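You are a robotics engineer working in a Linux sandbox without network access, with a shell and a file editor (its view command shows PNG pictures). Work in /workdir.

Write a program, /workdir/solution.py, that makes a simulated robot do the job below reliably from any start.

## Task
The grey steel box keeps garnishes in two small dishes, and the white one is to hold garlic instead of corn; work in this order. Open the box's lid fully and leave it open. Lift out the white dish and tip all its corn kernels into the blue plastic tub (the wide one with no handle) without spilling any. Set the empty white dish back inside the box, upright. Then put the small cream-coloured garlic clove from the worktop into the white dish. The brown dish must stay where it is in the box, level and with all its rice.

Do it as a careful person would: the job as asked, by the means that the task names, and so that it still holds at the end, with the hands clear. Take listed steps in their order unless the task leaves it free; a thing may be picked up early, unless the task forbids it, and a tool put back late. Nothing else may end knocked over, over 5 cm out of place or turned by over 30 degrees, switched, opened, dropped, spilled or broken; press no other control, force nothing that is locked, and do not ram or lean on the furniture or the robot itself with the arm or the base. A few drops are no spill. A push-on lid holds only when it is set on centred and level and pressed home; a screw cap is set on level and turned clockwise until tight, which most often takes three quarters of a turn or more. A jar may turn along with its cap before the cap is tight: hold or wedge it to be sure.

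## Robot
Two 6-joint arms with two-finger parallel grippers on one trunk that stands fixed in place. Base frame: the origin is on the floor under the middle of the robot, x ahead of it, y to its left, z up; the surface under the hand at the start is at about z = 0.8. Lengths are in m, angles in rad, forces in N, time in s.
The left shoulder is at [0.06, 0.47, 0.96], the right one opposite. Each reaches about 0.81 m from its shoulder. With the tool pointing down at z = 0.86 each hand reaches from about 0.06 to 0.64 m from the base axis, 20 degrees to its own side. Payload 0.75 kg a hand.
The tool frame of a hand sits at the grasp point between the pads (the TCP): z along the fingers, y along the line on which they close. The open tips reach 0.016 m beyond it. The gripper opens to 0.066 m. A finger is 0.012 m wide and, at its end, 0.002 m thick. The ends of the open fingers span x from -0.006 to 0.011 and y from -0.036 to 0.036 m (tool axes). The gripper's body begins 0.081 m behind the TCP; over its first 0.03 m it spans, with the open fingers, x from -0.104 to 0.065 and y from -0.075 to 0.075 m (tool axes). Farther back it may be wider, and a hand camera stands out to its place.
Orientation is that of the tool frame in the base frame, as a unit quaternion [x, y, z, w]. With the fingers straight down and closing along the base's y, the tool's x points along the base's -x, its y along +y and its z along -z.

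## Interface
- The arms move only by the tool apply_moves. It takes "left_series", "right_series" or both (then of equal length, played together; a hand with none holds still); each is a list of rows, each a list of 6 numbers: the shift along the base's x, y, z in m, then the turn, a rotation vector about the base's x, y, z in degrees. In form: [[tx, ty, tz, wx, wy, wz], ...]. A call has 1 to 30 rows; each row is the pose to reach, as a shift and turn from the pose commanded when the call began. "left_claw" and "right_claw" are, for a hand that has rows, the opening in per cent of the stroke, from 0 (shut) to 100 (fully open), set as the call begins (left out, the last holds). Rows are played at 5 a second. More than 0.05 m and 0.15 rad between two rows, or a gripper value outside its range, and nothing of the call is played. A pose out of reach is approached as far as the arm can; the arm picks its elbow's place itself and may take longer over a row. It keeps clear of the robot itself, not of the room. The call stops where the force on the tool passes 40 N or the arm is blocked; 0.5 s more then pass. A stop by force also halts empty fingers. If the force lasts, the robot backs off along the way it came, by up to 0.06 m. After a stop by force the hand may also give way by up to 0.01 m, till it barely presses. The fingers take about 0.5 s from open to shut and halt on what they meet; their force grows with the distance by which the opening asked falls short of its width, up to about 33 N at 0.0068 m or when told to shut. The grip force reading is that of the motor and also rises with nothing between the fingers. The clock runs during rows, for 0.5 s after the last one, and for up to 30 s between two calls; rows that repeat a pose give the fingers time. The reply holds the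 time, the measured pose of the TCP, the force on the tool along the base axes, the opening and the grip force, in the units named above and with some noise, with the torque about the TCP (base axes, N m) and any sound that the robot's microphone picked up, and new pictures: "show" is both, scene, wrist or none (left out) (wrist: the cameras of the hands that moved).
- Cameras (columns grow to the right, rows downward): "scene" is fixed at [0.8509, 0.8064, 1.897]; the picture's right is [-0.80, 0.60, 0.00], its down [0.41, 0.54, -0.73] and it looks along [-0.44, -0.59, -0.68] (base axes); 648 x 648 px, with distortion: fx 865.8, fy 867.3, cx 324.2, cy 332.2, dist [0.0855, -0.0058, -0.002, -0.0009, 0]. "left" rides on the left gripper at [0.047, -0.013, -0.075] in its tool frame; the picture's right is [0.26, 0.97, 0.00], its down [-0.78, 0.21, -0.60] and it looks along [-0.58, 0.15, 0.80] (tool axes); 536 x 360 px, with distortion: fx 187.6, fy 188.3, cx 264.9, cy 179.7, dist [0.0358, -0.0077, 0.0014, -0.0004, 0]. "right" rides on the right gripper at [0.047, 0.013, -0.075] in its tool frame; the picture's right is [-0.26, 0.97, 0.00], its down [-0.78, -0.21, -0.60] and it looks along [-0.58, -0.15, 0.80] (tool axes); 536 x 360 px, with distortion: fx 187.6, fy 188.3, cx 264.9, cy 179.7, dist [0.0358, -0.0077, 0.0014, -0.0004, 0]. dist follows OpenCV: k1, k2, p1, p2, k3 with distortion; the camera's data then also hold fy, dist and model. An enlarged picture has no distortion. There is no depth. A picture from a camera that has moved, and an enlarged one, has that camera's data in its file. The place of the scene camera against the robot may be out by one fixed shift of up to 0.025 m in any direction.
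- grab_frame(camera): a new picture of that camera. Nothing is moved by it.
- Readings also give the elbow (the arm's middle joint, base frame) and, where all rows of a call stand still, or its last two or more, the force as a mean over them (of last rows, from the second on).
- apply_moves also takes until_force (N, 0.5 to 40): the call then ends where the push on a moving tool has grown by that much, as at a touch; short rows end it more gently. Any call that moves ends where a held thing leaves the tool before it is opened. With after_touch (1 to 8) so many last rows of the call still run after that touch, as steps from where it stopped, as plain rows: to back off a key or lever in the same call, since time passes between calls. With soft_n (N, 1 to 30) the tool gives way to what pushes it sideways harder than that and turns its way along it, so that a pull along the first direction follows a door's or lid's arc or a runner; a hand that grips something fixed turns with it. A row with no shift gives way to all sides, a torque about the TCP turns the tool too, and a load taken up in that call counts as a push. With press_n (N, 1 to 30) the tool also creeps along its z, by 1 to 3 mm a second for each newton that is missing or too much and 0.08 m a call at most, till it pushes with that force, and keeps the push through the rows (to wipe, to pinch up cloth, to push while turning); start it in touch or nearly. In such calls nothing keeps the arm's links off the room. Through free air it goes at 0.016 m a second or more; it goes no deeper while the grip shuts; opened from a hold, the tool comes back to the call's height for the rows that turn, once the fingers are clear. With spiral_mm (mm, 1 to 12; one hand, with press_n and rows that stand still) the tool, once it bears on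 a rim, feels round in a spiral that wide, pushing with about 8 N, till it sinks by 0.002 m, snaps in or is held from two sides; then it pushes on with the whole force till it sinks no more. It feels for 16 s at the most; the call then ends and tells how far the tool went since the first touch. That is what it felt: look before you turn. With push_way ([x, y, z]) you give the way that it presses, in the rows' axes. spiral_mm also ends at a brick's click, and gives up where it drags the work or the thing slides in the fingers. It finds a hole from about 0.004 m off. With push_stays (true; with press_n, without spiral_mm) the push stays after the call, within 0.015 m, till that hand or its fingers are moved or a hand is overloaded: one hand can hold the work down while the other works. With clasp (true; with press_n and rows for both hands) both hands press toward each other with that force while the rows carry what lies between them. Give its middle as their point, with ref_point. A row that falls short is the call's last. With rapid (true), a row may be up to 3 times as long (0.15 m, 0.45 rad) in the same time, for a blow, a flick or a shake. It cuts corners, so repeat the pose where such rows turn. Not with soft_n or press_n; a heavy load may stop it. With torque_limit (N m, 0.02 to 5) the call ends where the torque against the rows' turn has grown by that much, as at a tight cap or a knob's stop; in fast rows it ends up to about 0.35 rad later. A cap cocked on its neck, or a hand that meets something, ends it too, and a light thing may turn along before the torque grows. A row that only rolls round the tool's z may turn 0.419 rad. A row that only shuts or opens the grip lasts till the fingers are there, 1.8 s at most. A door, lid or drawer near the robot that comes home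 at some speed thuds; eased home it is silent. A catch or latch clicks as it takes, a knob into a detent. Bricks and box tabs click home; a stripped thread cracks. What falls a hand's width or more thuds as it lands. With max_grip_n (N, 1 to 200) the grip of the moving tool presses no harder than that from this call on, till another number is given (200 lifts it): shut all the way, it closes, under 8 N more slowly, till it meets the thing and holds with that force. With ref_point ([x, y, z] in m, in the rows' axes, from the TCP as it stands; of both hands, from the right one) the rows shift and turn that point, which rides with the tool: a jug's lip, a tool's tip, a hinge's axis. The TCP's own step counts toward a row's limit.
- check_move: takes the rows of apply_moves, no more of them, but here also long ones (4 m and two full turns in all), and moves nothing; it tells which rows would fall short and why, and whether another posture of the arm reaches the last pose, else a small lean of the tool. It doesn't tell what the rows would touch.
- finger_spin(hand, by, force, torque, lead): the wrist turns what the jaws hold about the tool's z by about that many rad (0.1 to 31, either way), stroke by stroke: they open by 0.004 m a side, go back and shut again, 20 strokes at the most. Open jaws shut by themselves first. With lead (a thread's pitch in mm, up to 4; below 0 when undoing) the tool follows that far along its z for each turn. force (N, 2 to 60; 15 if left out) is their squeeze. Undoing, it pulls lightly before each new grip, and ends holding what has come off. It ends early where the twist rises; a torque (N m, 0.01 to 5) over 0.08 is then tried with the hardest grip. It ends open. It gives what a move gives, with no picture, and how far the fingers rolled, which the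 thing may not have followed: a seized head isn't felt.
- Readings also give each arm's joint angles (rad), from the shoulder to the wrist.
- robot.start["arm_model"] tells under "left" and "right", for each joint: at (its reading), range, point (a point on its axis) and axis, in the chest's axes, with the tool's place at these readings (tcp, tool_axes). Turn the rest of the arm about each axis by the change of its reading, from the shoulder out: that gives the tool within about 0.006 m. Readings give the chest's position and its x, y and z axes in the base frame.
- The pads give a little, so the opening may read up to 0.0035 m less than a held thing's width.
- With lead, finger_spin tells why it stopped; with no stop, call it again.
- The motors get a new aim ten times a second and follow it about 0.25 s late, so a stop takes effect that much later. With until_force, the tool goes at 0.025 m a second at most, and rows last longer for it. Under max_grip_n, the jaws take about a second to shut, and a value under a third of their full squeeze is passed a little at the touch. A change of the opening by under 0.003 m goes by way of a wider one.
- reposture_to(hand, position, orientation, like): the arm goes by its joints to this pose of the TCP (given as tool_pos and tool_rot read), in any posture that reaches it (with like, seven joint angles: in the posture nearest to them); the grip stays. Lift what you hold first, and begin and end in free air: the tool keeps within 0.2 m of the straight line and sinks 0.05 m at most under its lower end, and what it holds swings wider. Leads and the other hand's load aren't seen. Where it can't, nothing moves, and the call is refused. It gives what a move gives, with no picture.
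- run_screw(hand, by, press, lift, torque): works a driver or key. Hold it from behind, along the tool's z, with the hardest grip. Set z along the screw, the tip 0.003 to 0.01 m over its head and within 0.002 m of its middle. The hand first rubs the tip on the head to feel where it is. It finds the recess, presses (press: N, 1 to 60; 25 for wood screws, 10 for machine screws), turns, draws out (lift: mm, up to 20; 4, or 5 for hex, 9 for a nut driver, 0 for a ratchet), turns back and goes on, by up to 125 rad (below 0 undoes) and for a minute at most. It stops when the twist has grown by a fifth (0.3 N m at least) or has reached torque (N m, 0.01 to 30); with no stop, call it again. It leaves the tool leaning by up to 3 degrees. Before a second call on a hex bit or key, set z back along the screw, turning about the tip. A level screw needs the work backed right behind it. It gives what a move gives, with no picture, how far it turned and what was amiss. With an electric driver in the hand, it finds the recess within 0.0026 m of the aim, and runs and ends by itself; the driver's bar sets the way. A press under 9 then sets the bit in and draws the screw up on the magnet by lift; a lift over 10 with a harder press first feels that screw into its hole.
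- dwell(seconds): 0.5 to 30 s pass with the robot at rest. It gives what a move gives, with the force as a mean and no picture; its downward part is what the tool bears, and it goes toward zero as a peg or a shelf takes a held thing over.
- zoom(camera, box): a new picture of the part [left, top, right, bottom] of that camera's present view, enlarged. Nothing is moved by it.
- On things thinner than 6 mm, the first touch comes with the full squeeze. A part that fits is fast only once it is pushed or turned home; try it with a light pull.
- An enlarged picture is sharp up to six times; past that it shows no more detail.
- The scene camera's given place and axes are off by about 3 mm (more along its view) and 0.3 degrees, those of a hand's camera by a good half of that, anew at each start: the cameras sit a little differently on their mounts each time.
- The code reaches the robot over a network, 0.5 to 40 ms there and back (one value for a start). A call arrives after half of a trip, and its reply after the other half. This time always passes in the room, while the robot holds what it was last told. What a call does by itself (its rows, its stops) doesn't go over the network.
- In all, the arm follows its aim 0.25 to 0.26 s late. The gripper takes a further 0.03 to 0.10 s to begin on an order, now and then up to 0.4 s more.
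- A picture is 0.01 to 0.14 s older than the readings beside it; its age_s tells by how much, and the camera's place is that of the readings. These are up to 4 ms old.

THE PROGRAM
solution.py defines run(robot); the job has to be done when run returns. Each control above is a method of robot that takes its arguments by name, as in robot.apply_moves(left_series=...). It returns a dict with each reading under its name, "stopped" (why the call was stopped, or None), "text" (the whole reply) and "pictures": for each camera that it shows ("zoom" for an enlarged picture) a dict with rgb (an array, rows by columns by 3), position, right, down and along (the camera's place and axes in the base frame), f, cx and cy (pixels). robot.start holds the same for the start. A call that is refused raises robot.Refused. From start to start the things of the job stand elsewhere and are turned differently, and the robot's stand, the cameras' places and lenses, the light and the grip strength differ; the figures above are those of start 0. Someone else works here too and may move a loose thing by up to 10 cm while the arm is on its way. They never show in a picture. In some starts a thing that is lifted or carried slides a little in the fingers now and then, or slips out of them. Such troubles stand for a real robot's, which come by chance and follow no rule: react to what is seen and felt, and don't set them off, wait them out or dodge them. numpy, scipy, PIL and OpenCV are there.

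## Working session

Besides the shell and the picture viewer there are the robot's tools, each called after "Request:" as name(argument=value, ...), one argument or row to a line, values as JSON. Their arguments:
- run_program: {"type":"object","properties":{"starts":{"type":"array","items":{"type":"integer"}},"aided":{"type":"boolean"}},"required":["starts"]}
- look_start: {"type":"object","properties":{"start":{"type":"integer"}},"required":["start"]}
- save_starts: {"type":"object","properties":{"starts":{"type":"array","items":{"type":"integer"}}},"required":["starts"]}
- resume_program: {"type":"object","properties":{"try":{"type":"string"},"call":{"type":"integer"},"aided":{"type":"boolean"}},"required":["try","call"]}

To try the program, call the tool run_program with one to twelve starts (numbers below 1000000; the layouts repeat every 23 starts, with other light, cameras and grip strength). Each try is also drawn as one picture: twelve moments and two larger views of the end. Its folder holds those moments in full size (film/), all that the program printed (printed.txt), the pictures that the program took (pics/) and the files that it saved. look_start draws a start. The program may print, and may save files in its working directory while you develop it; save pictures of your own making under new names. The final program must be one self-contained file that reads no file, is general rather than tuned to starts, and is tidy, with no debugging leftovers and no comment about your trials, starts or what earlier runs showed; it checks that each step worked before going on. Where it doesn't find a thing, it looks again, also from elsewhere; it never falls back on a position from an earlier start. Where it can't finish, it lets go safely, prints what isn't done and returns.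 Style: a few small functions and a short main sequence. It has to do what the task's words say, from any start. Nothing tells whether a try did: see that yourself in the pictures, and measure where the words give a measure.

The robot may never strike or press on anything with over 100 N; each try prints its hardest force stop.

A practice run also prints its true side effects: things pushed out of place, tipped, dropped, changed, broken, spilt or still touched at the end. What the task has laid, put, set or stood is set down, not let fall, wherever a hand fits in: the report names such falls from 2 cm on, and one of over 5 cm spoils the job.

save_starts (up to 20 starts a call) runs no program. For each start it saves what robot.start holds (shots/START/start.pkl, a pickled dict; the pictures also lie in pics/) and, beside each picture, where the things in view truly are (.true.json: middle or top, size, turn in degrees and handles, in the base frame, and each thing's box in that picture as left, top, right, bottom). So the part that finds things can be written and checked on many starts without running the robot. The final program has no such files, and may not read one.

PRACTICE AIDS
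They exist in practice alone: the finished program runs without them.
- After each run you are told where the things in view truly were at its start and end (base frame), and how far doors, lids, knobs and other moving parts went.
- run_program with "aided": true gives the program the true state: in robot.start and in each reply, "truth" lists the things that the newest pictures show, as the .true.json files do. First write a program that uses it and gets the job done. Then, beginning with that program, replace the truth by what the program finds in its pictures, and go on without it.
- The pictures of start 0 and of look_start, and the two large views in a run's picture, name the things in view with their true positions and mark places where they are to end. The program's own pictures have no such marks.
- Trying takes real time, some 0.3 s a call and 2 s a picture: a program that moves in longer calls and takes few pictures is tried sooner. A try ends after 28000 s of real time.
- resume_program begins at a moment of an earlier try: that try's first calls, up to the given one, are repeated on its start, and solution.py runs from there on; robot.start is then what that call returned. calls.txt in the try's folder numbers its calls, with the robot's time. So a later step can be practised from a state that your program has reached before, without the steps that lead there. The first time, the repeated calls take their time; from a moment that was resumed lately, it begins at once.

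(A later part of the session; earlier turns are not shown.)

View /workdir/runs/002_start1/pics/000_scene.png

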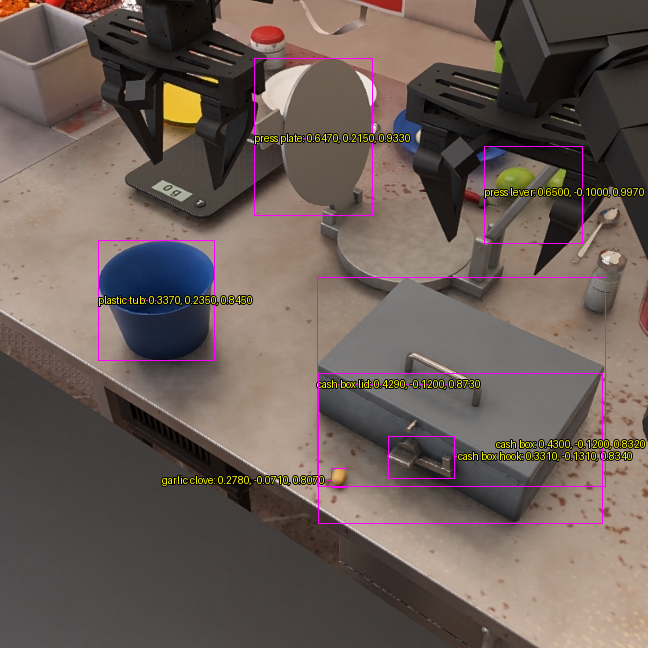

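```bash
cd /workdir && cat > tab.py <<'E'
import json,pickle,glob,numpy as np,cv2
for s in range(23):
    T={}
    for f in glob.glob(f'shots/{s}/pics/*.true.json'):
        for t in json.load(open(f))['things']: T[t['name']]=t
    st=pickle.load(open(f'shots/{s}/start.pkl','rb'))
    print(s,'L',st['left_tool_pos'],'R',st['right_tool_pos'],'cam',st['pictures']['scene']['position'],st['pictures']['scene']['f'],st['pictures']['scene']['rgb'].shape, 'sh',st['arm_model']['left']['point'][1],st['chest position'])
    for n,t in sorted(T.items()):
        print('    ',n,{k:v for k,v in t.items() if k not in('name','box','moves','tilt')})
ims=[cv2.imread(f'shots/{s}/pics/000_scene.png') for s in range(23)]
for j in range(4):
    a=[cv2.resize(i,(648,648)) for i in ims[j*6:j*6+6]]
    while len(a)<6:a.append(a[0]*0)
    cv2.imwrite(f'/tmp/sc{j}.png',np.vstack([np.hstack(a[:3]),np.hstack(a[3:])]))
E
python3 tab.py
```

```text
0 L [0.3007, 0.4705, 1.1584] R [0.3112, -0.1698, 1.1349] cam [0.8509 0.8064 1.897 ] 865.8 (648, 648, 3) sh [0.06, 0.47, 0.0] [-0.0001, -0.0001, 0.96]
     cash box {'centre': [0.43, -0.12, 0.832], 'size': [0.25, 0.18, 0.065], 'yaw': -90.0, 'foot_top_z': [0.8, 0.865]}
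     cash box hook {'centre': [0.331, -0.131, 0.834], 'handles': [[0.32, -0.12, 0.835]], 'axis': [1.0, 0.0, 0.0], 'pivot': [0.334, -0.12, 0.835], 'now': 80.0, 'shut_open': [0.0, 80.0]}
     cash box lid {'centre': [0.429, -0.12, 0.873], 'handles': [[0.39, -0.12, 0.906]], 'axis': [0.0, 1.0, 0.0], 'pivot': [0.52, -0.12, 0.865], 'now': -0.0, 'shut_open': [0.0, 100.0]}
     garlic clove {'centre': [0.289, -0.1, 0.807], 'size': [0.02, 0.017, 0.014], 'yaw': -147.0, 'foot_top_z': [0.8, 0.814]}
     kitchen scale tare button {'centre': [0.544, 0.365, 0.819], 'handles': [[0.544, 0.365, 0.821]], 'axis': [0.0, 0.0, -1.0], 'now': -0.0, 'shut_open': [0.0, 0.002]}
     plastic tub {'centre': [0.366, 0.185, 0.845], 'size': [0.134, 0.131, 0.09], 'yaw': -7.0, 'foot_top_z': [0.8, 0.89]}
     press lever {'centre': [0.65, -0.1, 0.997], 'handles': [[0.65, -0.138, 1.065]], 'axis': [1.0, 0.0, 0.0], 'pivot': [0.65, -0.039, 0.875], 'now': 115.0, 'shut_open': [-14.0, 115.0]}
1 L [0.2754, 0.0921, 1.1339] R [0.3043, -0.1823, 1.1583] cam [-0.1504 -0.358   1.5274] 817.7 (648, 648, 3) sh [0.06, 0.47, 0.0] [0.0001, 0.0, 0.9601]
     cash box {'centre': [0.43, -0.12, 0.832], 'size': [0.25, 0.18, 0.065], 'yaw': -90.0, 'foot_top_z': [0.8, 0.865]}
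     cash box hook {'centre': [0.331, -0.131, 0.834], 'handles': [[0.32, -0.12, 0.835]], 'axis': [1.0, 0.0, 0.0], 'pivot': [0.334, -0.12, 0.835], 'now': 80.0, 'shut_open': [0.0, 80.0]}
     cash box lid {'centre': [0.429, -0.12, 0.873], 'handles': [[0.39, -0.12, 0.906]], 'axis': [0.0, 1.0, 0.0], 'pivot': [0.52, -0.12, 0.865], 'now': -0.0, 'shut_open': [0.0, 100.0]}
     garlic clove {'centre': [0.278, -0.071, 0.807], 'size': [0.02, 0.017, 0.014], 'yaw': 143.0, 'foot_top_z': [0.8, 0.814]}
     plastic tub {'centre': [0.337, 0.235, 0.845], 'size': [0.134, 0.131, 0.09], 'yaw': -77.0, 'foot_top_z': [0.8, 0.89]}
     press lever {'centre': [0.65, -0.1, 0.997], 'handles': [[0.65, -0.138, 1.065]], 'axis': [1.0, 0.0, 0.0], 'pivot': [0.65, -0.039, 0.875], 'now': 115.0, 'shut_open': [-14.0, 115.0]}
     press plate {'centre': [0.647, 0.215, 0.933], 'handles': [[0.538, 0.228, 0.985]], 'axis': [-1.0, 0.0, 0.0], 'pivot': [0.65, 0.187, 0.831], 'now': 105.0, 'shut_open': [0.0, 105.0]}
2 L [0.2732, 0.0981, 1.1347] R [0.2649, -0.1193, 1.1338] cam [ 0.8813 -0.4218  1.4824] 735.6 (648, 648, 3) sh [0.06, 0.47, 0.0] [-0.0001, 0.0, 0.96]
     cash box {'centre': [0.48, -0.12, 0.832], 'size': [0.25, 0.18, 0.065], 'yaw': -90.0, 'foot_top_z': [0.8, 0.865]}
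     cash box hook {'centre': [0.381, -0.131, 0.834], 'handles': [[0.37, -0.12, 0.835]], 'axis': [1.0, 0.0, 0.0], 'pivot': [0.384, -0.12, 0.835], 'now': 80.0, 'shut_open': [0.0, 80.0]}
     cash box lid {'centre': [0.479, -0.12, 0.873], 'handles': [[0.44, -0.12, 0.906]], 'axis': [0.0, 1.0, 0.0], 'pivot': [0.57, -0.12, 0.865], 'now': -0.0, 'shut_open': [0.0, 100.0]}
     garlic clove {'centre': [0.302, 0.097, 0.807], 'size': [0.02, 0.017, 0.014], 'yaw': -144.0, 'foot_top_z': [0.8, 0.814]}
     plastic tub {'centre': [0.47, 0.133, 0.845], 'size': [0.134, 0.131, 0.09], 'yaw': 62.0, 'foot_top_z': [0.8, 0.89]}
3 L [0.2845, 0.0615, 1.133] R [0.2883, -0.2068, 1.1355] cam [ 0.7147 -0.3701  1.6106] 770.0 (648, 648, 3) sh [0.06, 0.47, 0.0] [-0.0002, -0.0001, 0.9601]
     cash box {'centre': [0.43, -0.12, 0.832], 'size': [0.25, 0.18, 0.065], 'yaw': -90.0, 'foot_top_z': [0.8, 0.865]}
     cash box hook {'centre': [0.331, -0.131, 0.834], 'handles': [[0.32, -0.12, 0.835]], 'axis': [1.0, 0.0, 0.0], 'pivot': [0.334, -0.12, 0.835], 'now': 80.0, 'shut_open': [0.0, 80.0]}
     cash box lid {'centre': [0.429, -0.12, 0.873], 'handles': [[0.39, -0.12, 0.906]], 'axis': [0.0, 1.0, 0.0], 'pivot': [0.52, -0.12, 0.865], 'now': -0.0, 'shut_open': [0.0, 100.0]}
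     garlic clove {'centre': [0.301, -0.049, 0.807], 'size': [0.02, 0.017, 0.014], 'yaw': 120.0, 'foot_top_z': [0.8, 0.814]}
     plastic tub {'centre': [0.401, 0.122, 0.845], 'size': [0.134, 0.131, 0.09], 'yaw': 169.0, 'foot_top_z': [0.8, 0.89]}
     press lever {'centre': [0.65, -0.1, 0.997], 'handles': [[0.65, -0.138, 1.065]], 'axis': [1.0, 0.0, 0.0], 'pivot': [0.65, -0.039, 0.875], 'now': 115.0, 'shut_open': [-14.0, 115.0]}
     press plate {'centre': [0.647, 0.215, 0.933], 'handles': [[0.538, 0.228, 0.985]], 'axis': [-1.0, 0.0, 0.0], 'pivot': [0.65, 0.187, 0.831], 'now': 105.0, 'shut_open': [0.0, 105.0]}
4 L [0.2727, 0.0991, 1.1337] R [0.2724, -0.099, 1.1338] cam [ 0.3338 -0.9721  1.5489] 865.8 (648, 648, 3) sh [0.06, 0.47, 0.0] [0.0002, -0.0, 0.9599]
     cash box {'centre': [0.43, -0.07, 0.832], 'size': [0.25, 0.18, 0.065], 'yaw': -90.0, 'foot_top_z': [0.8, 0.865]}
     cash box hook {'centre': [0.331, -0.081, 0.834], 'handles': [[0.32, -0.07, 0.835]], 'axis': [1.0, 0.0, 0.0], 'pivot': [0.334, -0.07, 0.835], 'now': 80.0, 'shut_open': [0.0, 80.0]}
     cash box lid {'centre': [0.429, -0.07, 0.873], 'handles': [[0.39, -0.07, 0.906]], 'axis': [0.0, 1.0, 0.0], 'pivot': [0.52, -0.07, 0.865], 'now': -0.0, 'shut_open': [0.0, 100.0]}
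     garlic clove {'centre': [0.266, 0.031, 0.807], 'size': [0.02, 0.017, 0.014], 'yaw': -11.0, 'foot_top_z': [0.8, 0.814]}
     plastic tub {'centre': [0.394, 0.143, 0.845], 'size': [0.134, 0.131, 0.09], 'yaw': 1.0, 'foot_top_z': [0.8, 0.89]}
     press lever {'centre': [0.65, -0.05, 0.997], 'handles': [[0.65, -0.088, 1.065]], 'axis': [1.0, 0.0, 0.0], 'pivot': [0.65, 0.011, 0.875], 'now': 115.0, 'shut_open': [-14.0, 115.0]}
5 L [0.2783, 0.0849, 1.1335] R [0.3073, -0.1774, 1.1644] cam [0.8922 0.2276 1.5964] 773.2 (648, 648, 3) sh [0.06, 0.47, 0.0] [-0.0002, 0.0, 0.9599]
     cash box {'centre': [0.43, -0.12, 0.832], 'size': [0.25, 0.18, 0.065], 'yaw': -90.0, 'foot_top_z': [0.8, 0.865]}
     cash box hook {'centre': [0.331, -0.131, 0.834], 'handles': [[0.32, -0.12, 0.835]], 'axis': [1.0, 0.0, 0.0], 'pivot': [0.334, -0.12, 0.835], 'now': 80.0, 'shut_open': [0.0, 80.0]}
     cash box lid {'centre': [0.429, -0.12, 0.873], 'handles': [[0.39, -0.12, 0.906]], 'axis': [0.0, 1.0, 0.0], 'pivot': [0.52, -0.12, 0.865], 'now': -0.0, 'shut_open': [0.0, 100.0]}
     garlic clove {'centre': [0.371, 0.034, 0.807], 'size': [0.02, 0.017, 0.014], 'yaw': 38.0, 'foot_top_z': [0.8, 0.814]}
     plastic tub {'centre': [0.36, 0.222, 0.845], 'size': [0.134, 0.131, 0.09], 'yaw': -63.0, 'foot_top_z': [0.8, 0.89]}
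     press lever {'centre': [0.65, -0.1, 0.997], 'handles': [[0.65, -0.138, 1.065]], 'axis': [1.0, 0.0, 0.0], 'pivot': [0.65, -0.039, 0.875], 'now': 115.0, 'shut_open': [-14.0, 115.0]}
     press plate {'centre': [0.647, 0.215, 0.933], 'handles': [[0.538, 0.228, 0.985]], 'axis': [-1.0, 0.0, 0.0], 'pivot': [0.65, 0.187, 0.831], 'now': 105.0, 'shut_open': [0.0, 105.0]}
6 L [0.2729, 0.0993, 1.1339] R [0.2659, -0.1159, 1.1348] cam [0.8875 0.1888 1.5506] 865.8 (648, 648, 3) sh [0.06, 0.47, 0.0] [-0.0, 0.0001, 0.96]
     cash box {'centre': [0.43, -0.12, 0.832], 'size': [0.25, 0.18, 0.065], 'yaw': -90.0, 'foot_top_z': [0.8, 0.865]}
     cash box hook {'centre': [0.331, -0.131, 0.834], 'handles': [[0.32, -0.12, 0.835]], 'axis': [1.0, 0.0, 0.0], 'pivot': [0.334, -0.12, 0.835], 'now': 80.0, 'shut_open': [0.0, 80.0]}
     cash box lid {'centre': [0.429, -0.12, 0.873], 'handles': [[0.39, -0.12, 0.906]], 'axis': [0.0, 1.0, 0.0], 'pivot': [0.52, -0.12, 0.865], 'now': -0.0, 'shut_open': [0.0, 100.0]}
     garlic clove {'centre': [0.297, 0.082, 0.807], 'size': [0.02, 0.017, 0.014], 'yaw': -27.0, 'foot_top_z': [0.8, 0.814]}
     plastic tub {'centre': [0.437, 0.136, 0.845], 'size': [0.134, 0.131, 0.09], 'yaw': -13.0, 'foot_top_z': [0.8, 0.89]}
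     press lever {'centre': [0.65, -0.1, 0.997], 'handles': [[0.65, -0.138, 1.065]], 'axis': [1.0, 0.0, 0.0], 'pivot': [0.65, -0.039, 0.875], 'now': 115.0, 'shut_open': [-14.0, 115.0]}
     press plate {'centre': [0.647, 0.215, 0.933], 'handles': [[0.538, 0.228, 0.985]], 'axis': [-1.0, 0.0, 0.0], 'pivot': [0.65, 0.187, 0.831], 'now': 105.0, 'shut_open': [0.0, 105.0]}
7 L [0.3133, 0.1668, 1.1346] R [0.2782, -0.0854, 1.134] cam [0.6909 0.4259 1.6479] 826.2 (648, 648, 3) sh [0.06, 0.47, 0.0] [0.0002, 0.0, 0.9599]
     cash box {'centre': [0.43, -0.07, 0.832], 'size': [0.25, 0.18, 0.065], 'yaw': -90.0, 'foot_top_z': [0.8, 0.865]}
     cash box hook {'centre': [0.331, -0.081, 0.834], 'handles': [[0.32, -0.07, 0.835]], 'axis': [1.0, 0.0, 0.0], 'pivot': [0.334, -0.07, 0.835], 'now': 80.0, 'shut_open': [0.0, 80.0]}
     cash box lid {'centre': [0.429, -0.07, 0.873], 'handles': [[0.39, -0.07, 0.906]], 'axis': [0.0, 1.0, 0.0], 'pivot': [0.52, -0.07, 0.865], 'now': -0.0, 'shut_open': [0.0, 100.0]}
     garlic clove {'centre': [0.278, 0.128, 0.807], 'size': [0.02, 0.017, 0.014], 'yaw': -91.0, 'foot_top_z': [0.8, 0.814]}
     plastic tub {'centre': [0.308, 0.249, 0.845], 'size': [0.134, 0.131, 0.09], 'yaw': -85.0, 'foot_top_z': [0.8, 0.89]}
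     press lever {'centre': [0.65, -0.05, 0.997], 'handles': [[0.65, -0.088, 1.065]], 'axis': [1.0, 0.0, 0.0], 'pivot': [0.65, 0.011, 0.875], 'now': 115.0, 'shut_open': [-14.0, 115.0]}
     press plate {'centre': [0.647, 0.265, 0.933], 'handles': [[0.538, 0.278, 0.985]], 'axis': [-1.0, 0.0, 0.0], 'pivot': [0.65, 0.237, 0.831], 'now': 105.0, 'shut_open': [0.0, 105.0]}
8 L [0.2683, 0.112, 1.1345] R [0.2959, -0.1958, 1.1348] cam [ 0.9603 -0.0986  1.5045] 803.1 (648, 648, 3) sh [0.06, 0.47, 0.0] [-0.0001, 0.0002, 0.96]
     cash box {'centre': [0.43, -0.12, 0.832], 'size': [0.25, 0.18, 0.065], 'yaw': -90.0, 'foot_top_z': [0.8, 0.865]}
     cash box hook {'centre': [0.331, -0.131, 0.834], 'handles': [[0.32, -0.12, 0.835]], 'axis': [1.0, 0.0, 0.0], 'pivot': [0.334, -0.12, 0.835], 'now': 80.0, 'shut_open': [0.0, 80.0]}
     cash box lid {'centre': [0.429, -0.12, 0.873], 'handles': [[0.39, -0.12, 0.906]], 'axis': [0.0, 1.0, 0.0], 'pivot': [0.52, -0.12, 0.865], 'now': -0.0, 'shut_open': [0.0, 100.0]}
     garlic clove {'centre': [0.252, 0.089, 0.807], 'size': [0.02, 0.017, 0.014], 'yaw': 47.0, 'foot_top_z': [0.8, 0.814]}
     plastic tub {'centre': [0.358, 0.152, 0.845], 'size': [0.134, 0.131, 0.09], 'yaw': -93.0, 'foot_top_z': [0.8, 0.89]}
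     press lever {'centre': [0.65, -0.1, 0.997], 'handles': [[0.65, -0.138, 1.065]], 'axis': [1.0, 0.0, 0.0], 'pivot': [0.65, -0.039, 0.875], 'now': 115.0, 'shut_open': [-14.0, 115.0]}
     press plate {'centre': [0.647, 0.215, 0.933], 'handles': [[0.538, 0.228, 0.985]], 'axis': [-1.0, 0.0, 0.0], 'pivot': [0.65, 0.187, 0.831], 'now': 105.0, 'shut_open': [0.0, 105.0]}
9 L [0.2748, 0.0951, 1.1339] R [0.2609, -0.1262, 1.1342] cam [0.9636 0.135  1.5281] 842.8 (648, 648, 3) sh [0.06, 0.47, 0.0] [-0.0001, -0.0001, 0.96]
     cash box {'centre': [0.43, -0.07, 0.832], 'size': [0.25, 0.18, 0.065], 'yaw': -90.0, 'foot_top_z': [0.8, 0.865]}
     cash box hook {'centre': [0.331, -0.081, 0.834], 'handles': [[0.32, -0.07, 0.835]], 'axis': [1.0, 0.0, 0.0], 'pivot': [0.334, -0.07, 0.835], 'now': 80.0, 'shut_open': [0.0, 80.0]}
     cash box lid {'centre': [0.429, -0.07, 0.873], 'handles': [[0.39, -0.07, 0.906]], 'axis': [0.0, 1.0, 0.0], 'pivot': [0.52, -0.07, 0.865], 'now': -0.0, 'shut_open': [0.0, 100.0]}
     garlic clove {'centre': [0.283, 0.078, 0.807], 'size': [0.02, 0.017, 0.014], 'yaw': 143.0, 'foot_top_z': [0.8, 0.814]}
     plastic tub {'centre': [0.367, 0.228, 0.845], 'size': [0.134, 0.131, 0.09], 'yaw': 58.0, 'foot_top_z': [0.8, 0.89]}
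     press lever {'centre': [0.65, -0.05, 0.997], 'handles': [[0.65, -0.088, 1.065]], 'axis': [1.0, 0.0, 0.0], 'pivot': [0.65, 0.011, 0.875], 'now': 115.0, 'shut_open': [-14.0, 115.0]}
     press plate {'centre': [0.647, 0.265, 0.933], 'handles': [[0.538, 0.278, 0.985]], 'axis': [-1.0, 0.0, 0.0], 'pivot': [0.65, 0.237, 0.831], 'now': 105.0, 'shut_open': [0.0, 105.0]}
10 L [0.3006, 0.4697, 1.1581] R [0.3015, -0.1869, 1.1345] cam [0.4155 0.1829 1.908 ] 865.8 (648, 648, 3) sh [0.06, 0.47, 0.0] [0.0, 0.0001, 0.9602]
     cash box {'centre': [0.43, -0.17, 0.832], 'size': [0.25, 0.18, 0.065], 'yaw': -90.0, 'foot_top_z': [0.8, 0.865]}
     cash box hook {'centre': [0.331, -0.181, 0.834], 'handles': [[0.32, -0.17, 0.835]], 'axis': [1.0, 0.0, 0.0], 'pivot': [0.334, -0.17, 0.835], 'now': 80.0, 'shut_open': [0.0, 80.0]}
     cash box lid {'centre': [0.429, -0.17, 0.873], 'handles': [[0.39, -0.17, 0.906]], 'axis': [0.0, 1.0, 0.0], 'pivot': [0.52, -0.17, 0.865], 'now': -0.0, 'shut_open': [0.0, 100.0]}
     garlic clove {'centre': [0.253, 0.08, 0.807], 'size': [0.02, 0.017, 0.014], 'yaw': -1.0, 'foot_top_z': [0.8, 0.814]}
     kitchen scale tare button {'centre': [0.544, 0.315, 0.819], 'handles': [[0.544, 0.315, 0.821]], 'axis': [0.0, 0.0, -1.0], 'now': -0.0, 'shut_open': [0.0, 0.002]}
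     plastic tub {'centre': [0.451, 0.193, 0.845], 'size': [0.134, 0.131, 0.09], 'yaw': -93.0, 'foot_top_z': [0.8, 0.89]}
     press lever {'centre': [0.65, -0.15, 0.997], 'handles': [[0.65, -0.188, 1.065]], 'axis': [1.0, 0.0, 0.0], 'pivot': [0.65, -0.089, 0.875], 'now': 115.0, 'shut_open': [-14.0, 115.0]}
11 L [0.2717, 0.1026, 1.1347] R [0.2772, -0.0853, 1.1343] cam [0.408  0.6306 1.6673] 657.9 (648, 648, 3) sh [0.06, 0.47, 0.0] [-0.0, -0.0001, 0.96]
     cash box {'centre': [0.43, -0.07, 0.832], 'size': [0.25, 0.18, 0.065], 'yaw': -90.0, 'foot_top_z': [0.8, 0.865]}
     cash box hook {'centre': [0.331, -0.081, 0.834], 'handles': [[0.32, -0.07, 0.835]], 'axis': [1.0, 0.0, 0.0], 'pivot': [0.334, -0.07, 0.835], 'now': 80.0, 'shut_open': [0.0, 80.0]}
     cash box lid {'centre': [0.429, -0.07, 0.873], 'handles': [[0.39, -0.07, 0.906]], 'axis': [0.0, 1.0, 0.0], 'pivot': [0.52, -0.07, 0.865], 'now': -0.0, 'shut_open': [0.0, 100.0]}
     garlic clove {'centre': [0.32, 0.084, 0.807], 'size': [0.02, 0.017, 0.014], 'yaw': -147.0, 'foot_top_z': [0.8, 0.814]}
     plastic tub {'centre': [0.398, 0.319, 0.845], 'size': [0.134, 0.131, 0.09], 'yaw': 39.0, 'foot_top_z': [0.8, 0.89]}
     press lever {'centre': [0.65, -0.05, 0.997], 'handles': [[0.65, -0.088, 1.065]], 'axis': [1.0, 0.0, 0.0], 'pivot': [0.65, 0.011, 0.875], 'now': 115.0, 'shut_open': [-14.0, 115.0]}
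12 L [0.3003, 0.4704, 1.1581] R [0.2916, -0.2003, 1.1353] cam [0.6746 0.7916 1.466 ] 778.9 (648, 648, 3) sh [0.06, 0.47, 0.0] [0.0, 0.0001, 0.9599]
     cash box {'centre': [0.43, -0.17, 0.832], 'size': [0.25, 0.18, 0.065], 'yaw': -90.0, 'foot_top_z': [0.8, 0.865]}
     cash box hook {'centre': [0.331, -0.181, 0.834], 'handles': [[0.32, -0.17, 0.835]], 'axis': [1.0, 0.0, 0.0], 'pivot': [0.334, -0.17, 0.835], 'now': 80.0, 'shut_open': [0.0, 80.0]}
     cash box lid {'centre': [0.429, -0.17, 0.873], 'handles': [[0.39, -0.17, 0.906]], 'axis': [0.0, 1.0, 0.0], 'pivot': [0.52, -0.17, 0.865], 'now': -0.0, 'shut_open': [0.0, 100.0]}
     garlic clove {'centre': [0.32, 0.0, 0.807], 'size': [0.02, 0.017, 0.014], 'yaw': 30.0, 'foot_top_z': [0.8, 0.814]}
     plastic tub {'centre': [0.374, 0.176, 0.845], 'size': [0.134, 0.131, 0.09], 'yaw': -26.0, 'foot_top_z': [0.8, 0.89]}
     press lever {'centre': [0.65, -0.15, 0.997], 'handles': [[0.65, -0.188, 1.065]], 'axis': [1.0, 0.0, 0.0], 'pivot': [0.65, -0.089, 0.875], 'now': 115.0, 'shut_open': [-14.0, 115.0]}
13 L [0.2752, 0.0933, 1.1343] R [0.259, -0.1302, 1.1346] cam [0.3794 0.6453 1.4942] 781.3 (648, 648, 3) sh [0.06, 0.47, 0.0] [0.0, 0.0001, 0.96]
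     cash box {'centre': [0.43, -0.07, 0.832], 'size': [0.25, 0.18, 0.065], 'yaw': -90.0, 'foot_top_z': [0.8, 0.865]}
     cash box hook {'centre': [0.331, -0.081, 0.834], 'handles': [[0.32, -0.07, 0.835]], 'axis': [1.0, 0.0, 0.0], 'pivot': [0.334, -0.07, 0.835], 'now': 80.0, 'shut_open': [0.0, 80.0]}
     cash box lid {'centre': [0.429, -0.07, 0.873], 'handles': [[0.39, -0.07, 0.906]], 'axis': [0.0, 1.0, 0.0], 'pivot': [0.52, -0.07, 0.865], 'now': -0.0, 'shut_open': [0.0, 100.0]}
     garlic clove {'centre': [0.262, 0.003, 0.807], 'size': [0.02, 0.017, 0.014], 'yaw': 32.0, 'foot_top_z': [0.8, 0.814]}
     plastic tub {'centre': [0.437, 0.161, 0.845], 'size': [0.134, 0.131, 0.09], 'yaw': 32.0, 'foot_top_z': [0.8, 0.89]}
     press lever {'centre': [0.65, -0.05, 0.997], 'handles': [[0.65, -0.088, 1.065]], 'axis': [1.0, 0.0, 0.0], 'pivot': [0.65, 0.011, 0.875], 'now': 115.0, 'shut_open': [-14.0, 115.0]}
14 L [0.2693, 0.109, 1.1592] R [0.3027, -0.1844, 1.1349] cam [0.9334 0.4399 1.5145] 755.6 (648, 648, 3) sh [0.06, 0.47, 0.0] [0.0002, -0.0002, 0.96]
     cash box {'centre': [0.48, -0.12, 0.832], 'size': [0.25, 0.18, 0.065], 'yaw': -90.0, 'foot_top_z': [0.8, 0.865]}
     cash box hook {'centre': [0.381, -0.131, 0.834], 'handles': [[0.37, -0.12, 0.835]], 'axis': [1.0, 0.0, 0.0], 'pivot': [0.384, -0.12, 0.835], 'now': 80.0, 'shut_open': [0.0, 80.0]}
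     cash box lid {'centre': [0.479, -0.12, 0.873], 'handles': [[0.44, -0.12, 0.906]], 'axis': [0.0, 1.0, 0.0], 'pivot': [0.57, -0.12, 0.865], 'now': -0.0, 'shut_open': [0.0, 100.0]}
     garlic clove {'centre': [0.34, 0.011, 0.807], 'size': [0.02, 0.017, 0.014], 'yaw': 62.0, 'foot_top_z': [0.8, 0.814]}
     plastic tub {'centre': [0.414, 0.251, 0.845], 'size': [0.134, 0.131, 0.09], 'yaw': 60.0, 'foot_top_z': [0.8, 0.89]}
     press lever {'centre': [0.7, -0.1, 0.997], 'handles': [[0.7, -0.138, 1.065]], 'axis': [1.0, 0.0, 0.0], 'pivot': [0.7, -0.039, 0.875], 'now': 115.0, 'shut_open': [-14.0, 115.0]}
15 L [0.2835, 0.0636, 1.1341] R [0.2852, -0.2101, 1.1349] cam [1.3116 0.274  1.6295] 865.8 (648, 648, 3) sh [0.06, 0.47, 0.0] [-0.0, 0.0, 0.9601]
     cash box {'centre': [0.43, -0.17, 0.832], 'size': [0.25, 0.18, 0.065], 'yaw': -90.0, 'foot_top_z': [0.8, 0.865]}
     cash box hook {'centre': [0.331, -0.181, 0.834], 'handles': [[0.32, -0.17, 0.835]], 'axis': [1.0, 0.0, 0.0], 'pivot': [0.334, -0.17, 0.835], 'now': 80.0, 'shut_open': [0.0, 80.0]}
     cash box lid {'centre': [0.429, -0.17, 0.873], 'handles': [[0.39, -0.17, 0.906]], 'axis': [0.0, 1.0, 0.0], 'pivot': [0.52, -0.17, 0.865], 'now': -0.0, 'shut_open': [0.0, 100.0]}
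     garlic clove {'centre': [0.325, -0.006, 0.807], 'size': [0.02, 0.017, 0.014], 'yaw': 134.0, 'foot_top_z': [0.8, 0.814]}
     plastic tub {'centre': [0.32, 0.188, 0.845], 'size': [0.134, 0.131, 0.09], 'yaw': -143.0, 'foot_top_z': [0.8, 0.89]}
     press lever {'centre': [0.65, -0.15, 0.997], 'handles': [[0.65, -0.188, 1.065]], 'axis': [1.0, 0.0, 0.0], 'pivot': [0.65, -0.089, 0.875], 'now': 115.0, 'shut_open': [-14.0, 115.0]}
     press plate {'centre': [0.647, 0.165, 0.933], 'handles': [[0.538, 0.178, 0.985]], 'axis': [-1.0, 0.0, 0.0], 'pivot': [0.65, 0.137, 0.831], 'now': 105.0, 'shut_open': [0.0, 105.0]}
16 L [0.2818, 0.0714, 1.1333] R [0.2991, -0.1906, 1.1352] cam [ 0.7168 -0.2917  1.6606] 804.8 (648, 648, 3) sh [0.06, 0.47, 0.0] [-0.0, 0.0001, 0.9599]
     cash box {'centre': [0.43, -0.12, 0.832], 'size': [0.25, 0.18, 0.065], 'yaw': -90.0, 'foot_top_z': [0.8, 0.865]}
     cash box hook {'centre': [0.331, -0.131, 0.834], 'handles': [[0.32, -0.12, 0.835]], 'axis': [1.0, 0.0, 0.0], 'pivot': [0.334, -0.12, 0.835], 'now': 80.0, 'shut_open': [0.0, 80.0]}
     cash box lid {'centre': [0.429, -0.12, 0.873], 'handles': [[0.39, -0.12, 0.906]], 'axis': [0.0, 1.0, 0.0], 'pivot': [0.52, -0.12, 0.865], 'now': -0.0, 'shut_open': [0.0, 100.0]}
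     garlic clove {'centre': [0.303, -0.099, 0.807], 'size': [0.02, 0.017, 0.014], 'yaw': -74.0, 'foot_top_z': [0.8, 0.814]}
     plastic tub {'centre': [0.434, 0.171, 0.845], 'size': [0.134, 0.131, 0.09], 'yaw': -60.0, 'foot_top_z': [0.8, 0.89]}
     press lever {'centre': [0.65, -0.1, 0.997], 'handles': [[0.65, -0.138, 1.065]], 'axis': [1.0, 0.0, 0.0], 'pivot': [0.65, -0.039, 0.875], 'now': 115.0, 'shut_open': [-14.0, 115.0]}
     press plate {'centre': [0.647, 0.215, 0.933], 'handles': [[0.538, 0.228, 0.985]], 'axis': [-1.0, 0.0, 0.0], 'pivot': [0.65, 0.187, 0.831], 'now': 105.0, 'shut_open': [0.0, 105.0]}
17 L [0.2647, 0.1195, 1.1342] R [0.2607, -0.1265, 1.1338] cam [1.2955 0.303  1.69  ] 865.8 (648, 648, 3) sh [0.06, 0.47, 0.0] [-0.0, 0.0, 0.9599]
     cash box {'centre': [0.43, -0.07, 0.832], 'size': [0.25, 0.18, 0.065], 'yaw': -90.0, 'foot_top_z': [0.8, 0.865]}
     cash box hook {'centre': [0.331, -0.081, 0.834], 'handles': [[0.32, -0.07, 0.835]], 'axis': [1.0, 0.0, 0.0], 'pivot': [0.334, -0.07, 0.835], 'now': 80.0, 'shut_open': [0.0, 80.0]}
     cash box lid {'centre': [0.429, -0.07, 0.873], 'handles': [[0.39, -0.07, 0.906]], 'axis': [0.0, 1.0, 0.0], 'pivot': [0.52, -0.07, 0.865], 'now': -0.0, 'shut_open': [0.0, 100.0]}
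     garlic clove {'centre': [0.328, 0.102, 0.807], 'size': [0.02, 0.017, 0.014], 'yaw': 99.0, 'foot_top_z': [0.8, 0.814]}
     plastic tub {'centre': [0.331, 0.301, 0.845], 'size': [0.134, 0.131, 0.09], 'yaw': -51.0, 'foot_top_z': [0.8, 0.89]}
     press lever {'centre': [0.65, -0.05, 0.997], 'handles': [[0.65, -0.088, 1.065]], 'axis': [1.0, 0.0, 0.0], 'pivot': [0.65, 0.011, 0.875], 'now': 115.0, 'shut_open': [-14.0, 115.0]}
18 L [0.2622, 0.1242, 1.1342] R [0.258, -0.1327, 1.1342] cam [ 0.8539 -0.0304  1.6481] 865.8 (648, 648, 3) sh [0.06, 0.47, 0.0] [0.0001, 0.0, 0.96]
     cash box {'centre': [0.43, -0.07, 0.832], 'size': [0.25, 0.18, 0.065], 'yaw': -90.0, 'foot_top_z': [0.8, 0.865]}
     cash box hook {'centre': [0.331, -0.081, 0.834], 'handles': [[0.32, -0.07, 0.835]], 'axis': [1.0, 0.0, 0.0], 'pivot': [0.334, -0.07, 0.835], 'now': 80.0, 'shut_open': [0.0, 80.0]}
     cash box lid {'centre': [0.429, -0.07, 0.873], 'handles': [[0.39, -0.07, 0.906]], 'axis': [0.0, 1.0, 0.0], 'pivot': [0.52, -0.07, 0.865], 'now': -0.0, 'shut_open': [0.0, 100.0]}
     garlic clove {'centre': [0.275, 0.055, 0.807], 'size': [0.02, 0.017, 0.014], 'yaw': -106.0, 'foot_top_z': [0.8, 0.814]}
     plastic tub {'centre': [0.339, 0.264, 0.845], 'size': [0.134, 0.131, 0.09], 'yaw': 45.0, 'foot_top_z': [0.8, 0.89]}
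     press lever {'centre': [0.65, -0.05, 0.997], 'handles': [[0.65, -0.088, 1.065]], 'axis': [1.0, 0.0, 0.0], 'pivot': [0.65, 0.011, 0.875], 'now': 115.0, 'shut_open': [-14.0, 115.0]}
19 L [0.2711, 0.1038, 1.1342] R [0.2707, -0.1049, 1.1339] cam [0.8792 0.198  1.6253] 798.8 (648, 648, 3) sh [0.06, 0.47, 0.0] [-0.0001, -0.0002, 0.9601]
     cash box {'centre': [0.43, -0.07, 0.832], 'size': [0.25, 0.18, 0.065], 'yaw': -90.0, 'foot_top_z': [0.8, 0.865]}
     cash box hook {'centre': [0.331, -0.081, 0.834], 'handles': [[0.32, -0.07, 0.835]], 'axis': [1.0, 0.0, 0.0], 'pivot': [0.334, -0.07, 0.835], 'now': 80.0, 'shut_open': [0.0, 80.0]}
     cash box lid {'centre': [0.429, -0.07, 0.873], 'handles': [[0.39, -0.07, 0.906]], 'axis': [0.0, 1.0, 0.0], 'pivot': [0.52, -0.07, 0.865], 'now': -0.0, 'shut_open': [0.0, 100.0]}
     garlic clove {'centre': [0.267, 0.057, 0.807], 'size': [0.02, 0.017, 0.014], 'yaw': -158.0, 'foot_top_z': [0.8, 0.814]}
     plastic tub {'centre': [0.321, 0.278, 0.845], 'size': [0.134, 0.131, 0.09], 'yaw': 100.0, 'foot_top_z': [0.8, 0.89]}
     press lever {'centre': [0.65, -0.05, 0.997], 'handles': [[0.65, -0.088, 1.065]], 'axis': [1.0, 0.0, 0.0], 'pivot': [0.65, 0.011, 0.875], 'now': 115.0, 'shut_open': [-14.0, 115.0]}
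20 L [0.3057, 0.1799, 1.1347] R [0.2739, -0.0965, 1.1332] cam [0.8965 0.6269 1.8988] 865.8 (648, 648, 3) sh [0.06, 0.47, 0.0] [0.0, -0.0001, 0.9598]
     cash box {'centre': [0.43, -0.02, 0.832], 'size': [0.25, 0.18, 0.065], 'yaw': -90.0, 'foot_top_z': [0.8, 0.865]}
     cash box hook {'centre': [0.331, -0.031, 0.834], 'handles': [[0.32, -0.02, 0.835]], 'axis': [1.0, 0.0, 0.0], 'pivot': [0.334, -0.02, 0.835], 'now': 80.0, 'shut_open': [0.0, 80.0]}
     cash box lid {'centre': [0.429, -0.02, 0.873], 'handles': [[0.39, -0.02, 0.906]], 'axis': [0.0, 1.0, 0.0], 'pivot': [0.52, -0.02, 0.865], 'now': -0.0, 'shut_open': [0.0, 100.0]}
     garlic clove {'centre': [0.271, 0.045, 0.807], 'size': [0.02, 0.017, 0.014], 'yaw': 113.0, 'foot_top_z': [0.8, 0.814]}
     plastic tub {'centre': [0.458, 0.303, 0.845], 'size': [0.134, 0.131, 0.09], 'yaw': -170.0, 'foot_top_z': [0.8, 0.89]}
     press lever {'centre': [0.65, 0.0, 0.997], 'handles': [[0.65, -0.038, 1.065]], 'axis': [1.0, 0.0, 0.0], 'pivot': [0.65, 0.061, 0.875], 'now': 115.0, 'shut_open': [-14.0, 115.0]}
     press plate {'centre': [0.647, 0.315, 0.933], 'handles': [[0.538, 0.328, 0.985]], 'axis': [-1.0, 0.0, 0.0], 'pivot': [0.65, 0.287, 0.831], 'now': 105.0, 'shut_open': [0.0, 105.0]}
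21 L [0.2824, 0.0703, 1.1334] R [0.3103, -0.1708, 1.1347] cam [0.104  0.6875 1.9416] 865.8 (648, 648, 3) sh [0.06, 0.47, 0.0] [0.0001, 0.0001, 0.9599]
     cash box {'centre': [0.48, -0.12, 0.832], 'size': [0.25, 0.18, 0.065], 'yaw': -90.0, 'foot_top_z': [0.8, 0.865]}
     cash box hook {'centre': [0.381, -0.131, 0.834], 'handles': [[0.37, -0.12, 0.835]], 'axis': [1.0, 0.0, 0.0], 'pivot': [0.384, -0.12, 0.835], 'now': 80.0, 'shut_open': [0.0, 80.0]}
     cash box lid {'centre': [0.479, -0.12, 0.873], 'handles': [[0.44, -0.12, 0.906]], 'axis': [0.0, 1.0, 0.0], 'pivot': [0.57, -0.12, 0.865], 'now': -0.0, 'shut_open': [0.0, 100.0]}
     garlic clove {'centre': [0.319, 0.033, 0.807], 'size': [0.02, 0.017, 0.014], 'yaw': 32.0, 'foot_top_z': [0.8, 0.814]}
     plastic tub {'centre': [0.423, 0.224, 0.845], 'size': [0.134, 0.131, 0.09], 'yaw': -40.0, 'foot_top_z': [0.8, 0.89]}
     press lever {'centre': [0.7, -0.1, 0.997], 'handles': [[0.7, -0.138, 1.065]], 'axis': [1.0, 0.0, 0.0], 'pivot': [0.7, -0.039, 0.875], 'now': 115.0, 'shut_open': [-14.0, 115.0]}
22 L [0.3044, 0.1827, 1.1342] R [0.2723, -0.1001, 1.1349] cam [ 0.6442 -0.4889  1.5182] 741.1 (648, 648, 3) sh [0.06, 0.47, 0.0] [0.0001, -0.0002, 0.9602]
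     cash box {'centre': [0.43, -0.07, 0.832], 'size': [0.25, 0.18, 0.065], 'yaw': -90.0, 'foot_top_z': [0.8, 0.865]}
     cash box hook {'centre': [0.331, -0.081, 0.834], 'handles': [[0.32, -0.07, 0.835]], 'axis': [1.0, 0.0, 0.0], 'pivot': [0.334, -0.07, 0.835], 'now': 80.0, 'shut_open': [0.0, 80.0]}
     cash box lid {'centre': [0.429, -0.07, 0.873], 'handles': [[0.39, -0.07, 0.906]], 'axis': [0.0, 1.0, 0.0], 'pivot': [0.52, -0.07, 0.865], 'now': -0.0, 'shut_open': [0.0, 100.0]}
     garlic clove {'centre': [0.257, 0.211, 0.807], 'size': [0.02, 0.017, 0.014], 'yaw': -158.0, 'foot_top_z': [0.8, 0.814]}
     plastic tub {'centre': [0.372, 0.29, 0.845], 'size': [0.134, 0.131, 0.09], 'yaw': -180.0, 'foot_top_z': [0.8, 0.89]}
     press lever {'centre': [0.65, -0.05, 0.997], 'handles': [[0.65, -0.088, 1.065]], 'axis': [1.0, 0.0, 0.0], 'pivot': [0.65, 0.011, 0.875], 'now': 115.0, 'shut_open': [-14.0, 115.0]}
     press plate {'centre': [0.647, 0.265, 0.933], 'handles': [[0.538, 0.278, 0.985]], 'axis': [-1.0, 0.0, 0.0], 'pivot': [0.65, 0.237, 0.831], 'now': 105.0, 'shut_open': [0.0, 105.0]}
```

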